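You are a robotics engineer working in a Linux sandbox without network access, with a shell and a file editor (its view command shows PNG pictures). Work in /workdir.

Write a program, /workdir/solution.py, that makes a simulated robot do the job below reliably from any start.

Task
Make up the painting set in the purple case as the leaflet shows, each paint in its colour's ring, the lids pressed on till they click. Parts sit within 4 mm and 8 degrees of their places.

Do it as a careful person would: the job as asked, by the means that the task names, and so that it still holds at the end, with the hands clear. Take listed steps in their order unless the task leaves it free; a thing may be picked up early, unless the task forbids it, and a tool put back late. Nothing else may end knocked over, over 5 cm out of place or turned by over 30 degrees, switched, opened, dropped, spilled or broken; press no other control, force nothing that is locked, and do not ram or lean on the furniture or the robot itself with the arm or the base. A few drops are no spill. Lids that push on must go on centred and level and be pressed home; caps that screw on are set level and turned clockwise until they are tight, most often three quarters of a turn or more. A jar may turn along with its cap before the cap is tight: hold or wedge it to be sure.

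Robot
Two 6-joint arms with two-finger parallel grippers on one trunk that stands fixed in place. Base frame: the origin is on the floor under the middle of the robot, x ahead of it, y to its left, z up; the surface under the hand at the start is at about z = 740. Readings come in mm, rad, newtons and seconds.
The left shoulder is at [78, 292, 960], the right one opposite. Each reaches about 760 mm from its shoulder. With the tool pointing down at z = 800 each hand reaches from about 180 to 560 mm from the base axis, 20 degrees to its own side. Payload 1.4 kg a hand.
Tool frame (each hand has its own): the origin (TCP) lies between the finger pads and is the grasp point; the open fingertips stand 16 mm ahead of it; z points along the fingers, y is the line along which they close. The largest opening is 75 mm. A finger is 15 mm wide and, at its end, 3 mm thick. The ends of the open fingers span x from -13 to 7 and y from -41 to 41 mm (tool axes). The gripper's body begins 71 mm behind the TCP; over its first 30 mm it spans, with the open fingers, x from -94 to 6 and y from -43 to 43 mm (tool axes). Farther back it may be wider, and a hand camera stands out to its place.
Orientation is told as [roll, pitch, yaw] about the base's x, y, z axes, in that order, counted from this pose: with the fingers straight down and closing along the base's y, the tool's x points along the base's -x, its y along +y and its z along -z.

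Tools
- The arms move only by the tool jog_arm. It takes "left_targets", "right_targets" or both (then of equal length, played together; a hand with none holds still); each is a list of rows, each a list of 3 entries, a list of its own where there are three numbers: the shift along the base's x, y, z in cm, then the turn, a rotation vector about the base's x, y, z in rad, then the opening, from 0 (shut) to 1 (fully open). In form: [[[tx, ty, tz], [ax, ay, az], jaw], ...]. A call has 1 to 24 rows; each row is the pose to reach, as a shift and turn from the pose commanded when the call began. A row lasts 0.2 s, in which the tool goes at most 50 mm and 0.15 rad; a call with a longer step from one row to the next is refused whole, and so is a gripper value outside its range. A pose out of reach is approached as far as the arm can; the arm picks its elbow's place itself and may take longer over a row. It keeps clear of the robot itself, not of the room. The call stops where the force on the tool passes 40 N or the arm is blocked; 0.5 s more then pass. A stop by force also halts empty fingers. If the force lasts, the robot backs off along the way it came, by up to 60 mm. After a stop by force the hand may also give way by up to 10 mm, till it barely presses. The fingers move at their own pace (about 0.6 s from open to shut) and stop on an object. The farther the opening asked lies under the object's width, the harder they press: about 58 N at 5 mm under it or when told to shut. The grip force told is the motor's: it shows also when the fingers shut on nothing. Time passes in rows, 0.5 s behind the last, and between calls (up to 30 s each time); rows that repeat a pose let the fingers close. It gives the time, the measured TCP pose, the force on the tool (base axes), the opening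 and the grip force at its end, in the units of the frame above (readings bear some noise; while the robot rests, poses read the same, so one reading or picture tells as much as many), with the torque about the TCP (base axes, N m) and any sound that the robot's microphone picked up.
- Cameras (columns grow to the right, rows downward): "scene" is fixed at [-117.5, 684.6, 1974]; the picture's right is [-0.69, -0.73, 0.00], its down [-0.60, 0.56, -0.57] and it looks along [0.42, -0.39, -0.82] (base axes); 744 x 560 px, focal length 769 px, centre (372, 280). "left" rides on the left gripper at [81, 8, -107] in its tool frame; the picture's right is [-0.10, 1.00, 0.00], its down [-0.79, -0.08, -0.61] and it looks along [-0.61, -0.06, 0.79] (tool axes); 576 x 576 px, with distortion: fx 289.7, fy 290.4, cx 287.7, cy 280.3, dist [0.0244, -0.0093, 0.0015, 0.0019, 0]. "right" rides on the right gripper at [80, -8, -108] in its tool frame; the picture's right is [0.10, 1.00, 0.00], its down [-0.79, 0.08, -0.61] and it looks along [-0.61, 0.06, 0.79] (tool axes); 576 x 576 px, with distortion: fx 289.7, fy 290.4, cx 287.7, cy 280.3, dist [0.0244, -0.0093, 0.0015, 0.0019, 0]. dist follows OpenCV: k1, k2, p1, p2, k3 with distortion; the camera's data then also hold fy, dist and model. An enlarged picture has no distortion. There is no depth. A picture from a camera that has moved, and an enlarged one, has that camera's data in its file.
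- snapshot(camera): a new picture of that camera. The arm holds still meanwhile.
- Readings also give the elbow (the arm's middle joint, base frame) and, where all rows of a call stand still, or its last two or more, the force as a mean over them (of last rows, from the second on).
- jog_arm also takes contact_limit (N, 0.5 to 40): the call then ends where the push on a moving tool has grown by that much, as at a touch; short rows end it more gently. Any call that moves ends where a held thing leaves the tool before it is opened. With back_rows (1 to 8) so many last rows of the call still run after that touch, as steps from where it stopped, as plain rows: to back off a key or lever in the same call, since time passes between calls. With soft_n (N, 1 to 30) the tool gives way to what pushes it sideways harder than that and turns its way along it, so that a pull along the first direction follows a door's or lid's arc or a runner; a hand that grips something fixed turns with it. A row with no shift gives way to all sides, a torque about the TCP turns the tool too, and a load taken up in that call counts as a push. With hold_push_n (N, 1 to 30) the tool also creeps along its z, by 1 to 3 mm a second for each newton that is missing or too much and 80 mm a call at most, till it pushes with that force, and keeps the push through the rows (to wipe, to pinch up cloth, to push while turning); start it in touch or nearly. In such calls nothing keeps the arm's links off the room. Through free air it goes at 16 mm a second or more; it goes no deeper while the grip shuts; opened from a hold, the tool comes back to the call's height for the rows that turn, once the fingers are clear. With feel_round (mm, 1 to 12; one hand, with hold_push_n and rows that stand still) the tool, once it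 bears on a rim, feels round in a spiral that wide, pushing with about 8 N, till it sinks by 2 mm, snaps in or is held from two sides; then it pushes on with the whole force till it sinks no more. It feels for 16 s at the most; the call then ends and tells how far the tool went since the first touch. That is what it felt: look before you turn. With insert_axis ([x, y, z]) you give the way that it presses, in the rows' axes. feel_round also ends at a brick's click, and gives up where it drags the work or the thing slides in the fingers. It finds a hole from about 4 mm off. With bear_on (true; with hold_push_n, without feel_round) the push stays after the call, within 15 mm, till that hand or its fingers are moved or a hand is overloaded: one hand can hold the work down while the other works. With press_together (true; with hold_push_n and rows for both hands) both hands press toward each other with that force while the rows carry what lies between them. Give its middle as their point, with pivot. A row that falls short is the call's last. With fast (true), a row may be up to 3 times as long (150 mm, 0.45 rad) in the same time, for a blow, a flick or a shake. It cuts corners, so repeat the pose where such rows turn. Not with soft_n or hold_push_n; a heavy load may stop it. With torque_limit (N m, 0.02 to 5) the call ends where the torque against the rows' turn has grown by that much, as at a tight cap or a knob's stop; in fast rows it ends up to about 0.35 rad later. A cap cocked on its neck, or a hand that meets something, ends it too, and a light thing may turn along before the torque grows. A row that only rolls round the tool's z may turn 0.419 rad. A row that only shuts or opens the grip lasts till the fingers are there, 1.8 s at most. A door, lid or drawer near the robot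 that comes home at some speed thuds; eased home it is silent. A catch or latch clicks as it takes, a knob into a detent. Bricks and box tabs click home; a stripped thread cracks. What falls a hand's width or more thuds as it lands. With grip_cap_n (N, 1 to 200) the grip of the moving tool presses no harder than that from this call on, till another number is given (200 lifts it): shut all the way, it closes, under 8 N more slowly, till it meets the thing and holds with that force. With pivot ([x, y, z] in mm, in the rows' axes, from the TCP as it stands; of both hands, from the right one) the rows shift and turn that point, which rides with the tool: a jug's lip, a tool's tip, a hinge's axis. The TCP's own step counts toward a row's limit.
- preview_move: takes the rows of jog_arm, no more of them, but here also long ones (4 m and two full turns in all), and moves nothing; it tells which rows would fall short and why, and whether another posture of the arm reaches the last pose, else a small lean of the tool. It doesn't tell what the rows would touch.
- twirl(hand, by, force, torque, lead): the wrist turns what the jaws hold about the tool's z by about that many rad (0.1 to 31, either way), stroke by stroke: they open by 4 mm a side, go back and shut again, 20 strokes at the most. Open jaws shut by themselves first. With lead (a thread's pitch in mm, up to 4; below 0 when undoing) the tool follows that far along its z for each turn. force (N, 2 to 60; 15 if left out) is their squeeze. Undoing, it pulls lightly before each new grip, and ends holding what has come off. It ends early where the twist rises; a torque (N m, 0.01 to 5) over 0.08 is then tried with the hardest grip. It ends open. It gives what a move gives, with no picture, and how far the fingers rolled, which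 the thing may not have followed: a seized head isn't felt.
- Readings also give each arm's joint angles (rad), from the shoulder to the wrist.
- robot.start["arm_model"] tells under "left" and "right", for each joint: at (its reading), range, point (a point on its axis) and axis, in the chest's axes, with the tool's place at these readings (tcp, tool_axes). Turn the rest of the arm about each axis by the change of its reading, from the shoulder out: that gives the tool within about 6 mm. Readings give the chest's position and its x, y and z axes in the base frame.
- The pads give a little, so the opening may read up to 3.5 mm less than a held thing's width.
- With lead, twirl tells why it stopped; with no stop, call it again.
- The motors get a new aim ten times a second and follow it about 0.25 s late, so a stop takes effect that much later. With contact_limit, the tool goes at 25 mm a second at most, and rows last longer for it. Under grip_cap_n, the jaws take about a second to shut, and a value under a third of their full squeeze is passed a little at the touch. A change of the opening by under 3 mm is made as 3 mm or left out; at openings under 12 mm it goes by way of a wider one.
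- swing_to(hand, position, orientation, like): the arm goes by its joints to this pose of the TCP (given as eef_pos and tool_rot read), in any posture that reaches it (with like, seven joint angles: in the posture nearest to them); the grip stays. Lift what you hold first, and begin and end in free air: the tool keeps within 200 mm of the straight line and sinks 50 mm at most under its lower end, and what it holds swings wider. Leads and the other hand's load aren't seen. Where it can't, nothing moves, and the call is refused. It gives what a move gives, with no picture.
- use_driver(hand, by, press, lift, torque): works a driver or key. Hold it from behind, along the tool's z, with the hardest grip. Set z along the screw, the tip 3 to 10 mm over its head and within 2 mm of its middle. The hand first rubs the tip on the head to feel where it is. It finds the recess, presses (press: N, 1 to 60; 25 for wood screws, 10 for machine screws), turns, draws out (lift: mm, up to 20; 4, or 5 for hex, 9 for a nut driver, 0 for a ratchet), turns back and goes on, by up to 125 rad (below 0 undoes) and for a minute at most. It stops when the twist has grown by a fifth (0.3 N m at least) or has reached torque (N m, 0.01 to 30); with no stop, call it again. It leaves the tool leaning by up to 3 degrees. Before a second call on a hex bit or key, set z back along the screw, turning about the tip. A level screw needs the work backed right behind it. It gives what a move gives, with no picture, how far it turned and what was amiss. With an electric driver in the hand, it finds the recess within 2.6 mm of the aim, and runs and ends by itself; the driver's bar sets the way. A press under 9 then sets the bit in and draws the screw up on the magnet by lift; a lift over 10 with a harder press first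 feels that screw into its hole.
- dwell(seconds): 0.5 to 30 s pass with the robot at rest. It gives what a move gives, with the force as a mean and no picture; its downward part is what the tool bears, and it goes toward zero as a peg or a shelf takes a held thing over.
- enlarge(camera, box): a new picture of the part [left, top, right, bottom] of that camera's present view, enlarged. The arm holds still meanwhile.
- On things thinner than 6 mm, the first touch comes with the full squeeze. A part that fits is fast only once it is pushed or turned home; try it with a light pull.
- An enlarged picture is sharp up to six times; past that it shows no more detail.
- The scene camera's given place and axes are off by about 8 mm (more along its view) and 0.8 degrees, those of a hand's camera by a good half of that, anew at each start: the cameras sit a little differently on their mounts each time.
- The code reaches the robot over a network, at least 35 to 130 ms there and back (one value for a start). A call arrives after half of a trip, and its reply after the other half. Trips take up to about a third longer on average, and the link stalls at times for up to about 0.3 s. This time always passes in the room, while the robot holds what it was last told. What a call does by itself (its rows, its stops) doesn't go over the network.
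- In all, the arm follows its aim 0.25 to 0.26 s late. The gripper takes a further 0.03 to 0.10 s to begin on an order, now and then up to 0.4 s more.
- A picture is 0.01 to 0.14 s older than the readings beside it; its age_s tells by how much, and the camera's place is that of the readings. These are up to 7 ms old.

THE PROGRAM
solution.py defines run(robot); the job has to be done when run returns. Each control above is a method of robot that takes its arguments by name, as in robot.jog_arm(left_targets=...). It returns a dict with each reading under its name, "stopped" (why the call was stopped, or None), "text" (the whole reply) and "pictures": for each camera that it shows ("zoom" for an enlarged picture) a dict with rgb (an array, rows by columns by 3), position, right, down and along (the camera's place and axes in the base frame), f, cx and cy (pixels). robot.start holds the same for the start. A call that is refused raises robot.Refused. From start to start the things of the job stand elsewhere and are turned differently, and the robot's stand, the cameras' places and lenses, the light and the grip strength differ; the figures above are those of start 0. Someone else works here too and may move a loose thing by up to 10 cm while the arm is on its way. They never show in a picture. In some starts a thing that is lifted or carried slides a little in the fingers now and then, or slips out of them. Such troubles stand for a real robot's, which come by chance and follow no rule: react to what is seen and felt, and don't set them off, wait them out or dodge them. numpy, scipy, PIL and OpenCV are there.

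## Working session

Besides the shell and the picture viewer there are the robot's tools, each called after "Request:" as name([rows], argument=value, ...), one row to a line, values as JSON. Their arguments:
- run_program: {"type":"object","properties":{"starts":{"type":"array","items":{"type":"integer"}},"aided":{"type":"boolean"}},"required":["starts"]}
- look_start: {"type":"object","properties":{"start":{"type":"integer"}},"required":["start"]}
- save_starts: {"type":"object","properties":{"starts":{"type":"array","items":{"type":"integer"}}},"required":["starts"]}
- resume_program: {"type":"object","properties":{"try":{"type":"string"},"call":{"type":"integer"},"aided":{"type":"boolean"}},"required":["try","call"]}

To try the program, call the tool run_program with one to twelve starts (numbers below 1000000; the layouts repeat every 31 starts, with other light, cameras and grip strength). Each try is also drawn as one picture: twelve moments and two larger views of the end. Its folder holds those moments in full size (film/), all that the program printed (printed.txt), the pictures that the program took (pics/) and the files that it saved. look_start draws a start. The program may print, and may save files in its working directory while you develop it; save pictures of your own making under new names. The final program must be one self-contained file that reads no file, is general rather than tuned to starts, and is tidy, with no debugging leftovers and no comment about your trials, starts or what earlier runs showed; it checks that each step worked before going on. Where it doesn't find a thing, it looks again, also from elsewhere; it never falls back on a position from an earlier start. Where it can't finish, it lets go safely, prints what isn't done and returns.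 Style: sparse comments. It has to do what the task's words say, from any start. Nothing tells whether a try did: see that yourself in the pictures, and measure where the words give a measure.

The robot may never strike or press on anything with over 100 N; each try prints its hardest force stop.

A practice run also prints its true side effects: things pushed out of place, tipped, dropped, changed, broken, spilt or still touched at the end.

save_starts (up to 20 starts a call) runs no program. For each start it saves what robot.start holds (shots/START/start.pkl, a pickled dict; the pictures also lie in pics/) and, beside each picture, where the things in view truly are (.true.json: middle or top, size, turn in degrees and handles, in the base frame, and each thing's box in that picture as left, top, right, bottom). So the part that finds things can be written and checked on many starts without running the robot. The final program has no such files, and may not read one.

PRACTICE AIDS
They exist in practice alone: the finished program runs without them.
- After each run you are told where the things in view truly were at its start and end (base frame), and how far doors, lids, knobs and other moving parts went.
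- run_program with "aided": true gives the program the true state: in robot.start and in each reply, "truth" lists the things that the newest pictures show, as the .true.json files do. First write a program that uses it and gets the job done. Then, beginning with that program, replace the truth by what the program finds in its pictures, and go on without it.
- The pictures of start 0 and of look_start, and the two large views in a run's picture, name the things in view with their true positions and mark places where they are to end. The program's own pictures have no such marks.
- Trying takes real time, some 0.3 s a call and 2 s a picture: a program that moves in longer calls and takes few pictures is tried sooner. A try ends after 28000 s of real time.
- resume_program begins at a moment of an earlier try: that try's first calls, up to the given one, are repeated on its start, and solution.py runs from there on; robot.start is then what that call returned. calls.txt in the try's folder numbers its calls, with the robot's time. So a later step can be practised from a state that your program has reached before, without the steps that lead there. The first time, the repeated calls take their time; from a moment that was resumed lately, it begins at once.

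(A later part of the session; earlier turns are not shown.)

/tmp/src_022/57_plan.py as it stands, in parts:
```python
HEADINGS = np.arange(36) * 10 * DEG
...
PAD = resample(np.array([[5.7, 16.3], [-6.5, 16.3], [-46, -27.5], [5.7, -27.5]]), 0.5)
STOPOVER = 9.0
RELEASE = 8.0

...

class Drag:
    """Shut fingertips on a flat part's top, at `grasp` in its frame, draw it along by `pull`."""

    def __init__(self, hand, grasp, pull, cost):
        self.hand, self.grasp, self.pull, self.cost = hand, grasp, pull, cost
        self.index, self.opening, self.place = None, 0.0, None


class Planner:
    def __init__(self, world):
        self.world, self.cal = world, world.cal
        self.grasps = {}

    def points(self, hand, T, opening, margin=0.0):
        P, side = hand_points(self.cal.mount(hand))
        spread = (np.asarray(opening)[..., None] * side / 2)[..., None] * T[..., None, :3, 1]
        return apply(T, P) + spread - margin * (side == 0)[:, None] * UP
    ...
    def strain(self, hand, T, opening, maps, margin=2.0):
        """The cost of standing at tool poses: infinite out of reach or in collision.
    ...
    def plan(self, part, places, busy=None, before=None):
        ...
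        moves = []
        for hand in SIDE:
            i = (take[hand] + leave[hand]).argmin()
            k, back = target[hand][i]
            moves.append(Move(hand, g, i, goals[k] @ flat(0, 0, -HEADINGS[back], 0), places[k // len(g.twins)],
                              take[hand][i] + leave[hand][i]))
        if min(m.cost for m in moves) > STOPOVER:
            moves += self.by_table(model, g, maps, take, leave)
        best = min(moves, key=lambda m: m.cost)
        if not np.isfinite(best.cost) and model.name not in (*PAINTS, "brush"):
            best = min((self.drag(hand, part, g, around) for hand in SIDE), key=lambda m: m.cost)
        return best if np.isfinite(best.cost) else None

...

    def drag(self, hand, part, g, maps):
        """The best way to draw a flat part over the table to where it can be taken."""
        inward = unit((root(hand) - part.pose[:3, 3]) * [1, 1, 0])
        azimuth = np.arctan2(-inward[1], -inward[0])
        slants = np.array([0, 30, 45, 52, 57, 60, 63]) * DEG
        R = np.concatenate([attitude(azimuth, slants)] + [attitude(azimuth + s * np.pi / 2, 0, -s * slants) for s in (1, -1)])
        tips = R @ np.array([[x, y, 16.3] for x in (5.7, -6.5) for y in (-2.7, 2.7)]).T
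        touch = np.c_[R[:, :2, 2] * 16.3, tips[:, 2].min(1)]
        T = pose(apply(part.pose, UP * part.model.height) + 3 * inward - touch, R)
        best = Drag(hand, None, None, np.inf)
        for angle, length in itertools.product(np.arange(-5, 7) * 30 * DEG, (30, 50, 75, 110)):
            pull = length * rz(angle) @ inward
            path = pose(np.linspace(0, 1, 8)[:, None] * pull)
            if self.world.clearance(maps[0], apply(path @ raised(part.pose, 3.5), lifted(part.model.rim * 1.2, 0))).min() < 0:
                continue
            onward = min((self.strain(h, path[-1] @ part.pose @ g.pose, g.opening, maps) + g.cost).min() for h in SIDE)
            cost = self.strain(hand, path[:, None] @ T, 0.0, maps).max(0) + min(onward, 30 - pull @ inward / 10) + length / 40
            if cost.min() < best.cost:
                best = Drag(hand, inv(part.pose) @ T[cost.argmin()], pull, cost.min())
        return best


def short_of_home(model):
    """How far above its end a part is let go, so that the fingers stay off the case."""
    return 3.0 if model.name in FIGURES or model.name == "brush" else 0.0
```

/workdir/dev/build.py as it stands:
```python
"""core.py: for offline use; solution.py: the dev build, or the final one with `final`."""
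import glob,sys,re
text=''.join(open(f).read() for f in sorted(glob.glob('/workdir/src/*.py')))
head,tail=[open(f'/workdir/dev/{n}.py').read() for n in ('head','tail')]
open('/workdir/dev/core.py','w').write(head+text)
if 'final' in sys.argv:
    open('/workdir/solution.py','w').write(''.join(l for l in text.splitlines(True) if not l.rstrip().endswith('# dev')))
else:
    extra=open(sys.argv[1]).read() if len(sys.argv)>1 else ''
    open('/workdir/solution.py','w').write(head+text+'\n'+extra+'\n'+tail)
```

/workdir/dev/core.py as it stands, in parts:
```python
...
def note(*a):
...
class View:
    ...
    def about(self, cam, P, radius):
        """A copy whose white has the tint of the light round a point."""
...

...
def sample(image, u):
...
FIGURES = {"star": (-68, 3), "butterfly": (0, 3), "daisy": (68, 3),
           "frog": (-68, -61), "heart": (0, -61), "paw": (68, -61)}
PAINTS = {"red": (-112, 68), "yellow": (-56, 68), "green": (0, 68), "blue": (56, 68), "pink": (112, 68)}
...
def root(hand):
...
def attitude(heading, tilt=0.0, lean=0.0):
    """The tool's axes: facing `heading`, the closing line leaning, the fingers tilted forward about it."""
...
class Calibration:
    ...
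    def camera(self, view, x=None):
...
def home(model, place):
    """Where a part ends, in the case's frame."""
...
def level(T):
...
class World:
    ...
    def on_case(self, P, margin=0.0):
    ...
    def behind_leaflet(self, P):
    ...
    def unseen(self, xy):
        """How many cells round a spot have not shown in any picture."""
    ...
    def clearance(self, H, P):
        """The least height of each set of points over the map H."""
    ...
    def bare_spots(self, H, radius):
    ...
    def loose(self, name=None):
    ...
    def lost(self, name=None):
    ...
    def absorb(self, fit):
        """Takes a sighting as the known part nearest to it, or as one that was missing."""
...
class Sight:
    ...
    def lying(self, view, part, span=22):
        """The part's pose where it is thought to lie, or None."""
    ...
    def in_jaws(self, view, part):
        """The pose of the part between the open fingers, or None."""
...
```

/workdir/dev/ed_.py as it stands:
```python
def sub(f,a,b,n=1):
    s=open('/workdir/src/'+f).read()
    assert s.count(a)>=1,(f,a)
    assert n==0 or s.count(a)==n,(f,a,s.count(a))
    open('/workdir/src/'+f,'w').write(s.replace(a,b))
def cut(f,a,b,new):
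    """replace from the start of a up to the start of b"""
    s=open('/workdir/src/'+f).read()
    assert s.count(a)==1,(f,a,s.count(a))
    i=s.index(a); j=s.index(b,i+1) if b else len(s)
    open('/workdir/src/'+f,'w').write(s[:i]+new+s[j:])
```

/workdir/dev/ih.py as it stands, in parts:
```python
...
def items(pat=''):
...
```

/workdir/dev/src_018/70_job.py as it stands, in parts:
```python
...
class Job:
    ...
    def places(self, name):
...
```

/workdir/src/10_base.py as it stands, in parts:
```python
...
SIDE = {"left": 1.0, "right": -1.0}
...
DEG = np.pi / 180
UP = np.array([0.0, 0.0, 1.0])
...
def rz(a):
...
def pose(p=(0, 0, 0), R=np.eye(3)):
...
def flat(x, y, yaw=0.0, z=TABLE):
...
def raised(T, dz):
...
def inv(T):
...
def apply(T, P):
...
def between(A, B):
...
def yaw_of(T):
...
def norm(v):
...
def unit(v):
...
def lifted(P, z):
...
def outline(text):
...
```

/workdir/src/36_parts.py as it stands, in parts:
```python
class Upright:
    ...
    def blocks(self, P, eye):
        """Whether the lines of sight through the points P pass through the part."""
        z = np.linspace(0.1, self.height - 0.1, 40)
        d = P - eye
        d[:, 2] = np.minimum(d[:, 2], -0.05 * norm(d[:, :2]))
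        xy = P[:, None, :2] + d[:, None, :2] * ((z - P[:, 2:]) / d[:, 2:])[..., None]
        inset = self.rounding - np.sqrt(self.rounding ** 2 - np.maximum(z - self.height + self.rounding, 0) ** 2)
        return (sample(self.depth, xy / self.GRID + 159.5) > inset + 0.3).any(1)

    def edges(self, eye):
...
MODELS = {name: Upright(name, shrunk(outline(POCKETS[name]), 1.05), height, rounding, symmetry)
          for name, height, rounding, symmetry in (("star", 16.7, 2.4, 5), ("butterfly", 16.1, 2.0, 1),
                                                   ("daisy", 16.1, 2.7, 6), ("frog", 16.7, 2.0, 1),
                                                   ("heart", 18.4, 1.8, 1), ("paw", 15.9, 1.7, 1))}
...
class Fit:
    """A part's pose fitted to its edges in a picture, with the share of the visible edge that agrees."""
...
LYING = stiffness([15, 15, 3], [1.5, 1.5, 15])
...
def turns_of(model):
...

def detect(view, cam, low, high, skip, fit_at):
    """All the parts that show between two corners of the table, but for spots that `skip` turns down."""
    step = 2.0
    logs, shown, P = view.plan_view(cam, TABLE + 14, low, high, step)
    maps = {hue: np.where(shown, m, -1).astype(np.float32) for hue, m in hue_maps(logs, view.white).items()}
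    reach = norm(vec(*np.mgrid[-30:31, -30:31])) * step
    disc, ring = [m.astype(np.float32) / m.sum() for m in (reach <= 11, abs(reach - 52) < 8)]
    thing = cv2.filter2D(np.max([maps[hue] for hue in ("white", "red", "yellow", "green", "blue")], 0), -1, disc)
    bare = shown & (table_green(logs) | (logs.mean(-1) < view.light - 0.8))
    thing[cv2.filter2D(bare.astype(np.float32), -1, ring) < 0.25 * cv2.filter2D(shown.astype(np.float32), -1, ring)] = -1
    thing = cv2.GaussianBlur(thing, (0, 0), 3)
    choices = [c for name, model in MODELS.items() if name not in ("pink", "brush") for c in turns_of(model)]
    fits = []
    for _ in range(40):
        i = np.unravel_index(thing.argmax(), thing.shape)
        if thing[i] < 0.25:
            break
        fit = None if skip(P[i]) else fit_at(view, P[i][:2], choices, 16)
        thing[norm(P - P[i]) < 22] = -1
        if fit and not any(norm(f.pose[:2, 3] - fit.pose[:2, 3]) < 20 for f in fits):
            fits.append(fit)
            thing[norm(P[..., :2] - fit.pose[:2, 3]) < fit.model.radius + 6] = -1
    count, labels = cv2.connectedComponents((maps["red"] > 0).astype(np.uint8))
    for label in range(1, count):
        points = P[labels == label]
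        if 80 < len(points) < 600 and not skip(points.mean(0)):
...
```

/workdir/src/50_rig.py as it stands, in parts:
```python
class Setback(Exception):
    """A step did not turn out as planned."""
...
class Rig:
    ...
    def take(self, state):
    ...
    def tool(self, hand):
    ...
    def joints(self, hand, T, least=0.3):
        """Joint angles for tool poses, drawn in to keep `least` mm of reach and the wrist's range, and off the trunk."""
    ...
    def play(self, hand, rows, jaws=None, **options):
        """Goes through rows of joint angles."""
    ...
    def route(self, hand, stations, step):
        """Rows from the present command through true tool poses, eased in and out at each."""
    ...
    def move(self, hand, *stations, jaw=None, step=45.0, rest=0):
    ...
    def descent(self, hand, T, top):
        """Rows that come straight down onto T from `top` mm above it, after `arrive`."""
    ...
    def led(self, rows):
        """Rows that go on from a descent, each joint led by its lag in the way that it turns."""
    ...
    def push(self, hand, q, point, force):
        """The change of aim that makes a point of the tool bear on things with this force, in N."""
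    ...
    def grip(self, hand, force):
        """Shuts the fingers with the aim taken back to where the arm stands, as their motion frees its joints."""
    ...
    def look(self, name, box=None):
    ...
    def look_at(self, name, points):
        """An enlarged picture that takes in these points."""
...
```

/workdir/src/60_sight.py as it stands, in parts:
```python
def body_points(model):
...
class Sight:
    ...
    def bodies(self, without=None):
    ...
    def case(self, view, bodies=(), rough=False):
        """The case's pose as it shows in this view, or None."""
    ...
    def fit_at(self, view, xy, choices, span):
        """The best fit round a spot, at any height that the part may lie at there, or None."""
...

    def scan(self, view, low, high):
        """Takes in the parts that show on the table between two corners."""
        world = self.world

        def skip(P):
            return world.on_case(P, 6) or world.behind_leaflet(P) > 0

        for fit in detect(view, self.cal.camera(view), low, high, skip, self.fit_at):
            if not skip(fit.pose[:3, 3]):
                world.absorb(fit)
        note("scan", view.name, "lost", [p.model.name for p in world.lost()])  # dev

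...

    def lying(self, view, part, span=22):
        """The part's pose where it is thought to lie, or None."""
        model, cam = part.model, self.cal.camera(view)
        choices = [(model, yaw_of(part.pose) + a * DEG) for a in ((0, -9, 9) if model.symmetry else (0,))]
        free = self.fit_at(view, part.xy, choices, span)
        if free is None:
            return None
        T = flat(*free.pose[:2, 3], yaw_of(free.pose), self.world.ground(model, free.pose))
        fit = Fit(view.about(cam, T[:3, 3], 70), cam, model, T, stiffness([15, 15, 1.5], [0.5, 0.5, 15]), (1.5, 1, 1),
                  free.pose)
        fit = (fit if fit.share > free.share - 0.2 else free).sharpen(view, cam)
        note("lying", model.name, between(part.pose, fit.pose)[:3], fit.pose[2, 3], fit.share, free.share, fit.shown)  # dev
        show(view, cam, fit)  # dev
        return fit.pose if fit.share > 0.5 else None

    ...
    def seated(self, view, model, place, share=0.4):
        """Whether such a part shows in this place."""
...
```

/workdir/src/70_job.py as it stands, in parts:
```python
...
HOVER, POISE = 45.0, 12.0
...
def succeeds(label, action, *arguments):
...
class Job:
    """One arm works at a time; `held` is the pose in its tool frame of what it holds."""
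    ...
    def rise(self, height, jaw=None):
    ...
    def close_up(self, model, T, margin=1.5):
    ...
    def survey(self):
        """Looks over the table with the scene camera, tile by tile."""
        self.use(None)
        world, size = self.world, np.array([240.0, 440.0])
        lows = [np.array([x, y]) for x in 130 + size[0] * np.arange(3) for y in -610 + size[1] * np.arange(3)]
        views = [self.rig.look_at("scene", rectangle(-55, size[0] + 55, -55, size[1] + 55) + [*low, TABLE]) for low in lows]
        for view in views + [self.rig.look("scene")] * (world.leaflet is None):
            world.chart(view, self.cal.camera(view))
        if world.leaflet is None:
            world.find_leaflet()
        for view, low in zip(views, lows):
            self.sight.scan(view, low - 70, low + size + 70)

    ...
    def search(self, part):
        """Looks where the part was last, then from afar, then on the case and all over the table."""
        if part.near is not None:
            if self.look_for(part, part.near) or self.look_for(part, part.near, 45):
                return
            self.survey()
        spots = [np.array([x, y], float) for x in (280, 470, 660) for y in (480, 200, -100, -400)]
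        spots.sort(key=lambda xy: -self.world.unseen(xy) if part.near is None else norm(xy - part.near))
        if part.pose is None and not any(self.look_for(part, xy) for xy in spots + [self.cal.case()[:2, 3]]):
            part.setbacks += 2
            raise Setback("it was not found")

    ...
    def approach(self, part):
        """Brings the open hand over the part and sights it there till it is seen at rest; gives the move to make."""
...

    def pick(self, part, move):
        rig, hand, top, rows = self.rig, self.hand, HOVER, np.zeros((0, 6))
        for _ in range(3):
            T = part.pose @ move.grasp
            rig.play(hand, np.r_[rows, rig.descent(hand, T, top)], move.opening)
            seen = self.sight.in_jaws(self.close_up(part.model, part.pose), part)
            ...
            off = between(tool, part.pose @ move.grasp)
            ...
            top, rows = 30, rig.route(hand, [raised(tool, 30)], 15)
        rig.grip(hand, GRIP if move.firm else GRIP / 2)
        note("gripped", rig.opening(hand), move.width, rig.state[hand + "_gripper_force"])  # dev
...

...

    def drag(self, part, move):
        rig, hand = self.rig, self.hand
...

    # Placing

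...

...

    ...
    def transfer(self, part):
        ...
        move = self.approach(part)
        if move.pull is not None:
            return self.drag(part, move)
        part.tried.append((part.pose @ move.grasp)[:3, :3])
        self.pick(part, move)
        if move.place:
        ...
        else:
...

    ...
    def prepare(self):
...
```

```bash
cd /workdir/dev && python3 - <<'EOF'
from ed_ import *
cut('57_plan.py','class Drag:','class Planner:','''class Drag:
    """Shut fingertips, GAP mm over a part's top at `grasp` in its frame, bear on it and draw it along by `pull`."""
    GAP = 4.0

    def __init__(self, hand, grasp, pull, cost):
        self.hand, self.grasp, self.pull, self.cost = hand, grasp, pull, cost
        self.index, self.opening, self.place, self.firm = None, 0.0, None, True


''')
sub('57_plan.py','''        best = min(moves, key=lambda m: m.cost)
        if not np.isfinite(best.cost) and model.name not in (*PAINTS, "brush"):
            best = min((self.drag(hand, part, g, around) for hand in SIDE), key=lambda m: m.cost)
''','''        if model.name != "brush" and min(cost.min() for cost in take.values()) > STRETCHED:
            drag = min((self.drag(hand, part, around) for hand in SIDE), key=lambda m: m.cost)
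            moves = [drag] if np.isfinite(drag.cost) else moves
        best = min(moves, key=lambda m: m.cost)
''')
cut('57_plan.py','    def drag(self, hand','def short_of_home','''    def refuge(self, hand, part, held):
        """The easiest pose on the table in which to set the held part down."""
        maps = self.maps(part)
        spots = self.world.bare_spots(maps[0], part.model.radius + 12)
        goals = np.r_[part.pose[None], flat(spots[:, :1], spots[:, 1:], HEADINGS).reshape(-1, 4, 4)]
        cost = self.strain(hand, goals @ inv(held), RELEASE + 2 * abs(held[1, 3]) + 2 * part.model.radius, maps)
        return goals[np.argmin(cost + norm(goals[:, :2, 3] - part.xy) / 100)]

    def drag(self, hand, part, maps):
        """The best way to draw a part toward an arm, whose hand lies on its side to reach farther."""
        model, inward = part.model, unit((root(hand) - part.pose[:3, 3]) * [1, 1, 0])
        azimuth, slants = np.arctan2(-inward[1], -inward[0]), np.arange(45, 73, 3) * DEG
        R = np.concatenate([attitude(azimuth + s * np.pi / 2, 0, -s * slants) for s in (1, -1)])
        tips = R[:, :, 2] * 16.3 - R[:, :, 1] * np.sign(R[:, 2:, 1]) * 2.7
        best = Drag(hand, None, None, np.inf)
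        for beyond, angle in itertools.product((0, 5, 10, 19), np.array([0, 25, -25, 50, -50]) * DEG):
            pull = rz(angle) @ inward
            touch = -beyond * pull @ part.pose[:3, :3]
            if not (model.name in PAINTS or model.depth_at(touch[None, None, :2]) > 5):
                continue
            path = pose(np.linspace(0, 40, 5)[:, None] * pull)
            if self.world.clearance(maps[0], apply(path @ raised(part.pose, 1.5), lifted(model.rim * 1.15, 0))).min() < 0:
                continue
            T = pose(apply(part.pose, touch + UP * model.height) - tips, R)
            cost = self.strain(hand, path[:, None] @ T, 0.0, maps, 4).max(0) - beyond / 3 + (angle / 0.4) ** 2
            if cost.min() < best.cost:
                best = Drag(hand, inv(part.pose) @ raised(T[cost.argmin()], Drag.GAP), pull, cost.min())
        return best


''')
sub('57_plan.py','STOPOVER = 9.0\n','STOPOVER, STRETCHED = 9.0, 12.0\n')
sub('36_parts.py','''        return (sample(self.depth, xy / self.GRID + 159.5) > inset + 0.3).any(1)
''','''        return (self.depth_at(xy) > inset + 0.3).any(1)

    def depth_at(self, xy):
        """How far points lie inside the outline."""
        return sample(self.depth, xy / self.GRID + 159.5)
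''')
cut('70_job.py','    def pick(self, part, move)','        rig.grip(hand','''    def descend(self, part, move):
        """Comes down from the hover, and does so again while the hand is seen to be off its mark."""
        rig, hand, top, rows = self.rig, self.hand, HOVER, np.zeros((0, 6))
        for _ in range(3):
            T = part.pose @ move.grasp
            rig.play(hand, np.r_[rows, rig.descent(hand, T, top)], move.opening)
            seen = self.sight.in_jaws(self.close_up(part.model, part.pose), part)
            part.pose, tool = part.pose if seen is None else level(seen), rig.tool(hand)
            off = between(tool, part.pose @ move.grasp)
            across = off[:3] @ tool[:3, 1]
            note("around", off[:3], across, off[3:] / DEG, "miss", between(tool, T)[:3], rig.miss[:3])  # dev
            amiss = norm((off[:3] - across * tool[:3, 1]) * [1, 1, 1.3])
            if amiss < (2.6 if move.firm else 1.7) and abs(across) < 4 and norm(off[3:]) < 7 * DEG:
                break
            rig.miss[:3] += 0.8 * between(tool, T)[:3].clip(-6, 6)
            top, rows = 30, rig.route(hand, [raised(tool, 30)], 15)

    def pick(self, part, move):
        rig, hand = self.rig, self.hand
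''')
cut('70_job.py','    def drag(self, part, move)','    # Placing','''    def drag(self, part, move, force=4.0):
        """Draws the part along in short strokes, for as long as it is seen to follow."""
        rig, hand = self.rig, self.hand
        T, first = raised(part.pose @ move.grasp, -move.GAP), part.pose
        for gone in (0, 13, 26):
            way = gone + 13 * np.array([0, 0, 0, 0, 0.15, 0.5, 0.85, 1, 1])
            q = rig.joints(hand, pose(rig.miss[:3] + way[:, None] * move.pull) @ T)
            bear = -force * UP * np.where(gone, 1, [0, 0.5, 1, 1, 1, 1, 1, 1, 1])[:, None] + 0.4 * force * (way > 0)[:, None] * move.pull
            rig.play(hand, rig.led(q + [rig.push(hand, row, (0, 0, 16), f) for row, f in zip(q, bear)]))
            moved = (rig.tool(hand) - T)[:3, 3] * [1, 1, 0]
            part.pose = pose(moved) @ first
            seen = self.sight.lying(self.close_up(part.model, part.pose, 2), part, 16)
            note("DRAG", part.model.name, force, "tool", (rig.tool(hand) - T)[:3, 3], "part", None if seen is None else between(first, seen) * [1, 1, 1, 57, 57, 57])  # dev
            slip = np.inf if seen is None else norm(seen[:2, 3] - part.xy)
            part.pose = part.pose if seen is None else level(seen)
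            if slip > 6:
                break
        self.rise(40)

''')
sub('70_job.py','''        if move.pull is not None:
            return self.drag(part, move)
        part.tried.append((part.pose @ move.grasp)[:3, :3])
''','''        self.descend(part, move)
        if move.pull is not None:
            return self.drag(part, move)
        part.tried.append((part.pose @ move.grasp)[:3, :3])
''')
EOF
cat q1.py; cat far.py | head -30
```

```text
import sys,time; sys.path.insert(0,'dev')
from p1 import *; from common import *
def mk(s):
    st=start(s); rd=lambda h:pose(st[h+'_eef_pos'],Rotation.from_euler('xyz',st[h+'_tool_rot']).as_matrix()@DOWN)
    cal=Calibration({h:inv(rd(h))@given_pose(st['pictures'][h]) for h in SIDE}); TR=truth(s); t=TR[0]; cal.x[40:]=*t['centre'][:2],t['yaw']*DEG
    W=World(cal); v=View(st['pictures']['scene'],'scene'); case=cal.case()
    eye=align_case_roughly(v,inv(case)@v.given,stiffness(15,1.5)); eye=align_case(v,eye,stiffness(10,1),reaches=(4,3,2))[0]
    W.chart(v,case@eye); W.find_leaflet()
    x0=min(t['centre'][0] for t in TR)-45; W.green[:]=(W.grid[...,0]>x0)&(abs(W.grid[...,1]-60)<640); W.dark[:]=0; W.mat[:]=0; cal.x[[6,23]]=float(__import__('os').environ.get('BX',0)); cal.x[[3,20]]=cal.x[6]/240
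    for t in TR[1:]:
        m=MODELS[kind(t['name'])]; yaw=t['yaw']*DEG
        if m.name=='brush': yaw=np.pi+wrap(yaw-np.pi,np.pi)
        p=W.lost(m.name)[0]; p.pose=flat(*t['centre'][:2],yaw,t['foot_top_z'][0])
        if m.name=='brush': W.rests.append(p.pose)
    return W
if __name__=='__main__':
  G={}
  for s in map(int,sys.argv[1:]):
    W=mk(s); P=Planner(W); P.grasps=G; t0=time.time(); out=[]; hand=None
    far=lambda p:-min(norm(p.xy-root(h)[:2]) for h in SIDE)
    for names in (list(FIGURES),['brush'],list(PAINTS),['lid']):
        for p in sorted([p for n in names for p in W.loose(n)],key=far):
            name=p.model.name; txt=name[:4]+':'
            for k in range(4):
                places=[q for q in (SLOTS if name=='brush' else PAINTS if name=='lid' else [name]) if not any(o.place==q and o.model is p.model for o in W.parts)]
                m=P.plan(p,places,hand)
                if m is None: txt+='FAIL'; break
                hand=m.hand; txt+=f"{hand[0]}{np.arccos(-m.grasp[2,2])/DEG:.0f}"+(f"({m.cost:.0f})" if k==0 else '')
                if m.place: p.place=m.place; break
                p.pose=m.goal if m.pull is None else pose(m.pull)@p.pose; txt+='D' if m.pull is not None else 'n' if not m.firm else 't'
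            if len(txt)>13 or 'FAIL' in txt: out.append(txt)
    print(s,'L' if W.leaflet is not None else '-',round(time.time()-t0),' '.join(out),flush=True)
import sys; sys.path.insert(0,'dev')
from p1 import *; from common import *
for s in range(31):
    TR=truth(s); o=[]
    for t in TR[1:]:
        k=kind(t['name']); p=np.array(t['centre'][:2]); d=min(norm(p-root(h)[:2]) for h in SIDE)
        if d>(675 if k in PAINTS else 640): o.append(f"{k}({p[0]:.0f},{p[1]:.0f}):{d:.0f}")
    c=TR[0]; C=flat(*c['centre'][:2],c['yaw']*DEG)
    far=max(min(norm(apply(C,[*v,0])[:2]-root(h)[:2]) for h in SIDE) for v in {**FIGURES,**PAINTS,**SLOTS}.values())
    print(s,len(TR),f'case far {far:.0f}',' '.join(o))
```

```bash
cd /workdir/dev && python3 - <<'EOF'
from ed_ import *
sub('36_parts.py','''def detect(view''','''UPRIGHTS = [c for name, model in MODELS.items() if name not in ("pink", "brush") for c in turns_of(model)]


def detect(view''')
sub('36_parts.py','''    choices = [c for name, model in MODELS.items() if name not in ("pink", "brush") for c in turns_of(model)]
''','')
sub('36_parts.py','fit_at(view, P[i][:2], choices, 16)','fit_at(view, P[i][:2], UPRIGHTS, 16)')
cut('60_sight.py','    def scan(self','    def lying(self','''    def closer(self, view, fit):
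        """The same thing, told from its likes in an enlarged picture, or None."""
        view = self.rig.look_at(view.name, apply(fit.pose, body_points(fit.model) * [3, 3, 1]))
        choices = [(fit.model, yaw_of(fit.pose))] if fit.model.name == "brush" else UPRIGHTS
        closer = self.fit_at(view, fit.pose[:2, 3], choices, 16)
        note("closer", fit.model.name, fit.pose[:3, 3], fit.share, closer and (closer.model.name, closer.share))  # dev
        return closer

    def scan(self, view, low, high):
        """Takes in the parts that show on the table between two corners."""
        world = self.world

        def skip(P):
            return world.on_case(P, 6) or world.behind_leaflet(P) > 0

        for fit in detect(view, self.cal.camera(view), low, high, skip, self.fit_at):
            known = any(norm(p.xy - fit.pose[:2, 3]) < 20 for p in world.loose(fit.model.name))
            fit = fit if known or view.name == "scene" else self.closer(view, fit)
            if fit and not skip(fit.pose[:3, 3]):
                world.absorb(fit)
        note("scan", view.name, "lost", [p.model.name for p in world.lost()])  # dev

    def seek(self, view, part, xy):
        """Looks for one part all round a spot, also on the case and among other things."""
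        world, model, eye = self.world, part.model, self.cal.camera(view)[:3, 3]
        for place in world.places(model.name) * (model.name != "lid"):
            if self.seated(view, model, place, 0.65):
                part.pose, part.place = self.cal.case() @ home(model, place), place
                return
        known = [unit(apply(T, UP * m.height) - eye) for m, T in self.bodies() if m is model or m.name not in PAINTS]
        spots = [xy + d for d in itertools.product(np.arange(-150, 151, 50), repeat=2)]
        fits = [self.fit_at(view, spot, turns_of(model), 30) for spot in spots if world.behind_leaflet(spot) < 0]
        fits = [f for f in fits if f and f.model is model]
        for fit in sorted(fits, key=lambda f: -f.share):
            ray = apply(fit.pose, UP * model.height) - eye
            if all(norm(unit(ray) - k) * norm(ray) > 12 for k in known):
                known.append(unit(ray))
                fit = self.closer(view, fit)
                if fit and fit.model is model:
                    part.pose = level(fit.pose)
                    return

''')
sub('60_sight.py','''        free = self.fit_at(view, part.xy, choices, span)
        if free is None:
            return None
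''','''        free = self.fit_at(view, part.xy, choices, span)
        if free is None:
            free = Fit(view.about(cam, part.pose[:3, 3], 70), cam, model, part.pose, LYING, (7, 4, 2.5, 1.5, 1))
            if free.share < 0.7:
                return None
''')
sub('70_job.py','''        spots.sort(key=lambda xy: -self.world.unseen(xy) if part.near is None else norm(xy - part.near))
''','''        spots.sort(key=lambda xy: (0 if part.near is None else norm(xy - part.near)) - self.world.unseen(xy) / 10)
''')
sub('70_job.py','''        for view in views + [self.rig.look("scene")] * (world.leaflet is None):
''','''        world.seen[:] = False
        for view in views + [self.rig.look("scene")] * (world.leaflet is None):
''')
EOF
cd /workdir && python3 dev/build.py && cat dev/p1.py | head -20; sed -i "s/pose(m.pull)@p.pose/pose(39*m.pull)@p.pose/" dev/q1.py && (python3 dev/q1.py 0 5 7 8 10 & BX=-20 python3 dev/q1.py 5 13 16 17 4; wait)
```

```text
import sys,pickle,time; sys.path.insert(0,'dev')
from core import *; from mont import mont
np.set_printoptions(suppress=True,precision=2,linewidth=190)
def kind(n): return n.split()[0] if n.endswith('pot') else n.split()[-1]
def overlay(v,cam,f,size=75,px=300):
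    c=v.project(cam,f.pose[:3,3]+[0,0,8]); s=v.f/((f.pose[:3,3]-cam[:3,3])@cam[:3,2])*size/px*(2 if f.model.name=='brush' else 1)
    g=np.arange(px)-px/2; im=sample(v.rgb,c+s*vec(*np.meshgrid(g,g)))
    eye=inv(f.pose)@cam
    for P,col in((f.points,(255,0,0)),(v.project(eye,f.model.edges(eye[:3,3])[0]),(0,0,255))):
        for u in P: cv2.circle(im,tuple(((((u-c)/s+px/2)*16).clip(-9999,99999)).round().astype(int)),14,col,-1,cv2.LINE_AA,4)
    cv2.putText(im,f'{f.model.name} {f.share:.2f} {f.shown:.2f}',(3,12),0,.45,(255,255,0)); return im
if __name__=='__main__':
  ims=[]
  for s in (1,29,11,22):
    L=pickle.load(open(f'runs/007_start{s}/log.pkl','rb')); TR=L[-1]; t=TR[0]; case=flat(*t['centre'][:2],t['yaw']*DEG)
    v=View(L[1]['pic']); eye=align_case_roughly(v,inv(case)@v.given,stiffness(15,1.5)); eye=align_case(v,eye,stiffness(10,1))[0]; x=between(v.given,case@eye)
    for l,t in zip(L[8:-1],TR[1:]):
        v=View(l['pic']); cam=nudged(v.given,x); m=MODELS[kind(t['name'])]
        T=flat(*t['centre'][:2],t['yaw']*DEG,t['foot_top_z'][0])
        top=sample(v.log,v.project(cam,apply(T,lifted(circle(6,8),m.height)))[None]).mean((0,1))
0 L 7 blue:l55(23)nl34
5 L 9 butt:r66(14)Dr54Dr49 red:FAIL
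5 L 3 butt:l60(1)Dl49 red:r69(2)Dr55tl19
13 L 3 red:r66(9)Dr60nl19
7 L 2 hear:l34(11)tl19 red:r60(26)nl34
16 L 1 paw:l63(3)Dl52 butt:r49(15)tr19
8 L 1 
10 L 0 
17 L 5 star:l63(2)Dl52 pink:r66(5)Dr55 red:r19(11)tl27
4 L 3 butt:l55(20)tl19 gree:r60(23)nl34 red:l55(24)nl27
```

```bash
cd /workdir && cat > dev/x_drag.py <<'EOF'
STRETCHED = -1
def _run(self):
    self.prepare()
    far=lambda p:-min(norm(p.xy-root(h)[:2]) for h in SIDE)
    W=self.world
    figs=sorted([p for p in W.loose() if p.model.name in FIGURES],key=far)[:2]
    pots=sorted([p for p in W.loose() if p.model.name in PAINTS],key=far)[:2]
    lids=sorted(W.loose('lid'),key=far)[:1]
    W.places=lambda name:['red'] if name=='lid' else [name]
    for part,force in zip(figs+pots+lids,(4.0,7.0,4.0,2.5,4.0)):
        def act():
            move=self.approach(part)
            if move.pull is None: raise Setback('no drag')
            self.descend(part,move); self.drag(part,move,force)
            self.sight.lying(self.close_up(part.model,part.pose,3),part)
        note('XXX',part.model.name,far(part),force)
        if not succeeds(part.model.name,act): succeeds('rec',self.recover)
Job.run=_run
EOF
python3 dev/build.py dev/x_drag.py
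```

```text
(no output)
```

Request:
run_program(starts=[5,16,17,13], aided=true)

```text
start 5: the program ran to its end; ended at 237 s after 128 calls; force stops 0; side effects: none; picture: runs/023_start5/film.png
truly, at the start (base frame, mm): painting set case middle [519.0, 25.0, 749.0], turned -90.0 degrees; chunky plaster star middle [697.0, 148.0, 749.0], turned 8.0 degrees; chunky plaster butterfly middle [720.0, -3.0, 749.0], turned -83.0 degrees; chunky plaster daisy middle [724.0, 348.0, 749.0], turned 131.0 degrees; chunky plaster frog middle [458.0, 440.0, 752.0], turned -9.0 degrees; chunky plaster heart middle [574.0, 537.0, 749.0], turned -57.0 degrees; chunky plaster paw middle [386.0, 490.0, 749.0], turned 159.0 degrees; red paint pot middle [796.0, -340.0, 755.0], turned 179.0 degrees; yellow paint pot middle [385.0, -300.0, 755.0], turned 122.0 degrees; green paint pot middle [688.0, -151.0, 755.0], turned 40.0 degrees; blue paint pot middle [374.0, -74.0, 755.0], turned 49.0 degrees; pink paint pot middle [507.0, -361.0, 755.0], turned -142.0 degrees; chunky paint brush middle [363.0, 284.0, 757.0], turned -180.0 degrees; chunky paint brush middle [407.0, 284.0, 757.0], turned -180.0 degrees; paint pot lid middle [709.0, -257.0, 746.0], turned -147.0 degrees; paint pot lid middle [360.0, -10.0, 746.0], turned 99.0 degrees
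truly, at the end (base frame, mm): painting set case middle [519.0, 25.0, 749.0], turned -90.0 degrees; chunky plaster star middle [697.0, 148.0, 749.0], turned 8.0 degrees; chunky plaster butterfly middle [710.0, 7.0, 749.0], turned -85.0 degrees; chunky plaster daisy middle [712.0, 346.0, 749.0], turned 131.0 degrees; chunky plaster frog middle [458.0, 440.0, 752.0], turned -9.0 degrees; chunky plaster heart middle [574.0, 537.0, 749.0], turned -57.0 degrees; chunky plaster paw middle [386.0, 490.0, 749.0], turned 159.0 degrees; red paint pot middle [753.0, -333.0, 755.0], turned 179.0 degrees; yellow paint pot middle [385.0, -300.0, 755.0], turned 122.0 degrees; green paint pot middle [649.0, -161.0, 755.0], turned 40.0 degrees; blue paint pot middle [374.0, -74.0, 755.0], turned 49.0 degrees; pink paint pot middle [507.0, -361.0, 755.0], turned -142.0 degrees; chunky paint brush middle [363.0, 284.0, 757.0], turned -180.0 degrees; chunky paint brush middle [407.0, 284.0, 757.0], turned -180.0 degrees; paint pot lid middle [674.0, -261.0, 746.0], turned -147.0 degrees; paint pot lid middle [360.0, -10.0, 746.0], turned 99.0 degrees
daisy: stopped in row 9 (left hand): the arm was blocked (hand on something outside); the commanded pose is now the measured one
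[77] SETBACK daisy stopped in row 9 (left hand): 
[128] clock 236.50

start 16: the program ran to its end; ended at 210 s after 116 calls; force stops 0; side effects: none; picture: runs/023_start16/film.png
truly, at the start (base frame, mm): painting set case middle [506.0, -19.0, 749.0], turned -88.0 degrees; chunky plaster star middle [493.0, 223.0, 752.0], turned -159.0 degrees; chunky plaster butterfly middle [672.0, -58.0, 749.0], turned 108.0 degrees; chunky plaster daisy middle [538.0, 390.0, 752.0], turned 102.0 degrees; chunky plaster frog middle [353.0, 91.0, 749.0], turned -60.0 degrees; chunky plaster heart middle [481.0, 299.0, 752.0], turned 18.0 degrees; chunky plaster paw middle [761.0, 247.0, 749.0], turned -40.0 degrees; red paint pot middle [573.0, -350.0, 755.0], turned 111.0 degrees; yellow paint pot middle [353.0, -380.0, 755.0], turned 88.0 degrees; green paint pot middle [683.0, -246.0, 755.0], turned 170.0 degrees; blue paint pot middle [619.0, -449.0, 755.0], turned -101.0 degrees; pink paint pot middle [469.0, -275.0, 755.0], turned 104.0 degrees; chunky paint brush middle [345.0, 285.0, 757.0], turned -171.0 degrees; chunky paint brush middle [388.0, 292.0, 757.0], turned -171.0 degrees; paint pot lid middle [684.0, -180.0, 746.0], turned -6.0 degrees; paint pot lid middle [486.0, -415.0, 746.0], turned -79.0 degrees
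truly, at the end (base frame, mm): painting set case middle [506.0, -19.0, 749.0], turned -88.0 degrees; chunky plaster star middle [493.0, 223.0, 752.0], turned -159.0 degrees; chunky plaster butterfly middle [670.0, -56.0, 749.0], turned 108.0 degrees; chunky plaster daisy middle [538.0, 390.0, 752.0], turned 102.0 degrees; chunky plaster frog middle [353.0, 91.0, 749.0], turned -60.0 degrees; chunky plaster heart middle [481.0, 299.0, 752.0], turned 18.0 degrees; chunky plaster paw middle [724.0, 247.0, 749.0], turned -40.0 degrees; red paint pot middle [573.0, -350.0, 755.0], turned 111.0 degrees; yellow paint pot middle [353.0, -380.0, 755.0], turned 88.0 degrees; green paint pot middle [642.0, -251.0, 755.0], turned 170.0 degrees; blue paint pot middle [581.0, -441.0, 755.0], turned -101.0 degrees; pink paint pot middle [469.0, -275.0, 755.0], turned 104.0 degrees; chunky paint brush middle [345.0, 285.0, 757.0], turned -171.0 degrees; chunky paint brush middle [388.0, 292.0, 757.0], turned -171.0 degrees; paint pot lid middle [651.0, -189.0, 746.0], turned -5.0 degrees; paint pot lid middle [486.0, -415.0, 746.0], turned -79.0 degrees
butterfly: stopped in row 10 (left hand): the arm was blocked (hand on something outside); the commanded pose is now the measured one
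[72] SETBACK butterfly stopped in row 10 (left hand):
[116] clock 210.10

start 17: the program ran to its end; ended at 213 s after 111 calls; force stops 0; side effects: none; picture: runs/023_start17/film.png
truly, at the start (base frame, mm): painting set case middle [531.0, 127.0, 749.0], turned -90.0 degrees; chunky plaster star middle [730.0, 502.0, 749.0], turned 82.0 degrees; chunky plaster butterfly middle [712.0, 282.0, 749.0], turned -121.0 degrees; chunky plaster daisy middle [355.0, 264.0, 749.0], turned -162.0 degrees; chunky plaster frog middle [574.0, 444.0, 752.0], turned 90.0 degrees; chunky plaster heart middle [705.0, 376.0, 749.0], turned 43.0 degrees; chunky plaster paw middle [374.0, 594.0, 749.0], turned -162.0 degrees; red paint pot middle [545.0, -186.0, 755.0], turned 145.0 degrees; yellow paint pot middle [378.0, 48.0, 755.0], turned -124.0 degrees; green paint pot middle [363.0, -200.0, 755.0], turned 156.0 degrees; blue paint pot middle [706.0, 149.0, 755.0], turned -102.0 degrees; pink paint pot middle [758.0, -147.0, 755.0], turned 162.0 degrees; chunky paint brush middle [353.0, 450.0, 757.0], turned -167.0 degrees; chunky paint brush middle [396.0, 460.0, 757.0], turned -167.0 degrees; paint pot lid middle [340.0, 192.0, 746.0], turned -68.0 degrees; paint pot lid middle [607.0, -126.0, 746.0], turned 77.0 degrees
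truly, at the end (base frame, mm): painting set case middle [531.0, 127.0, 749.0], turned -90.0 degrees; chunky plaster star middle [729.0, 502.0, 749.0], turned 82.0 degrees; chunky plaster butterfly middle [703.0, 277.0, 749.0], turned -121.0 degrees; chunky plaster daisy middle [355.0, 264.0, 749.0], turned -162.0 degrees; chunky plaster frog middle [574.0, 444.0, 752.0], turned 90.0 degrees; chunky plaster heart middle [705.0, 376.0, 749.0], turned 43.0 degrees; chunky plaster paw middle [374.0, 594.0, 749.0], turned -162.0 degrees; red paint pot middle [545.0, -186.0, 755.0], turned 145.0 degrees; yellow paint pot middle [378.0, 48.0, 755.0], turned -124.0 degrees; green paint pot middle [363.0, -200.0, 755.0], turned 156.0 degrees; blue paint pot middle [664.0, 155.0, 755.0], turned -102.0 degrees; pink paint pot middle [720.0, -158.0, 755.0], turned 162.0 degrees; chunky paint brush middle [353.0, 450.0, 757.0], turned -167.0 degrees; chunky paint brush middle [396.0, 460.0, 757.0], turned -167.0 degrees; paint pot lid middle [340.0, 192.0, 746.0], turned -68.0 degrees; paint pot lid middle [573.0, -138.0, 746.0], turned 79.0 degrees
butterfly: stopped in row 9 (left hand): the arm was blocked (hand on something outside); the commanded pose is now the measured one
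[58] SETBACK butterfly stopped in row 9 (left hand): 
[110] clock 213.20

start 13: the program ran to its end; ended at 222 s after 117 calls; force stops 0; side effects: none; picture: runs/023_start13/film.png
truly, at the start (base frame, mm): painting set case middle [488.0, 72.0, 749.0], turned -89.0 degrees; chunky plaster star middle [348.0, 559.0, 749.0], turned 103.0 degrees; chunky plaster butterfly middle [322.0, 164.0, 749.0], turned 140.0 degrees; chunky plaster daisy middle [628.0, 476.0, 749.0], turned -47.0 degrees; chunky plaster frog middle [426.0, 382.0, 752.0], turned 85.0 degrees; chunky plaster heart middle [654.0, 194.0, 749.0], turned -67.0 degrees; chunky plaster paw middle [422.0, 461.0, 752.0], turned -32.0 degrees; red paint pot middle [767.0, -170.0, 755.0], turned 116.0 degrees; yellow paint pot middle [325.0, -108.0, 755.0], turned -64.0 degrees; green paint pot middle [372.0, -160.0, 755.0], turned -5.0 degrees; blue paint pot middle [576.0, -203.0, 755.0], turned 166.0 degrees; pink paint pot middle [668.0, -169.0, 755.0], turned -156.0 degrees; chunky paint brush middle [311.0, 330.0, 757.0], turned -162.0 degrees; chunky paint brush middle [352.0, 344.0, 757.0], turned -162.0 degrees; paint pot lid middle [462.0, -174.0, 746.0], turned 21.0 degrees; paint pot lid middle [653.0, -66.0, 746.0], turned -120.0 degrees
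truly, at the end (base frame, mm): painting set case middle [488.0, 72.0, 749.0], turned -89.0 degrees; chunky plaster star middle [348.0, 559.0, 749.0], turned 103.0 degrees; chunky plaster butterfly middle [322.0, 164.0, 749.0], turned 140.0 degrees; chunky plaster daisy middle [619.0, 473.0, 749.0], turned -47.0 degrees; chunky plaster frog middle [426.0, 382.0, 752.0], turned 85.0 degrees; chunky plaster heart middle [636.0, 228.0, 749.0], turned -66.0 degrees; chunky plaster paw middle [422.0, 461.0, 752.0], turned -32.0 degrees; red paint pot middle [728.0, -174.0, 755.0], turned 116.0 degrees; yellow paint pot middle [325.0, -108.0, 755.0], turned -64.0 degrees; green paint pot middle [372.0, -160.0, 755.0], turned -5.0 degrees; blue paint pot middle [576.0, -203.0, 755.0], turned 166.0 degrees; pink paint pot middle [629.0, -179.0, 755.0], turned -156.0 degrees; chunky paint brush middle [311.0, 330.0, 757.0], turned -162.0 degrees; chunky paint brush middle [352.0, 344.0, 757.0], turned -162.0 degrees; paint pot lid middle [462.0, -174.0, 746.0], turned 21.0 degrees; paint pot lid middle [651.0, -65.0, 746.0], turned -120.0 degrees
daisy: stopped in row 8 (left hand): the arm was blocked (hand on something outside); the commanded pose is now the measured one
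[70] SETBACK daisy stopped in row 8 (left hand): 
[117] clock 222.00
```

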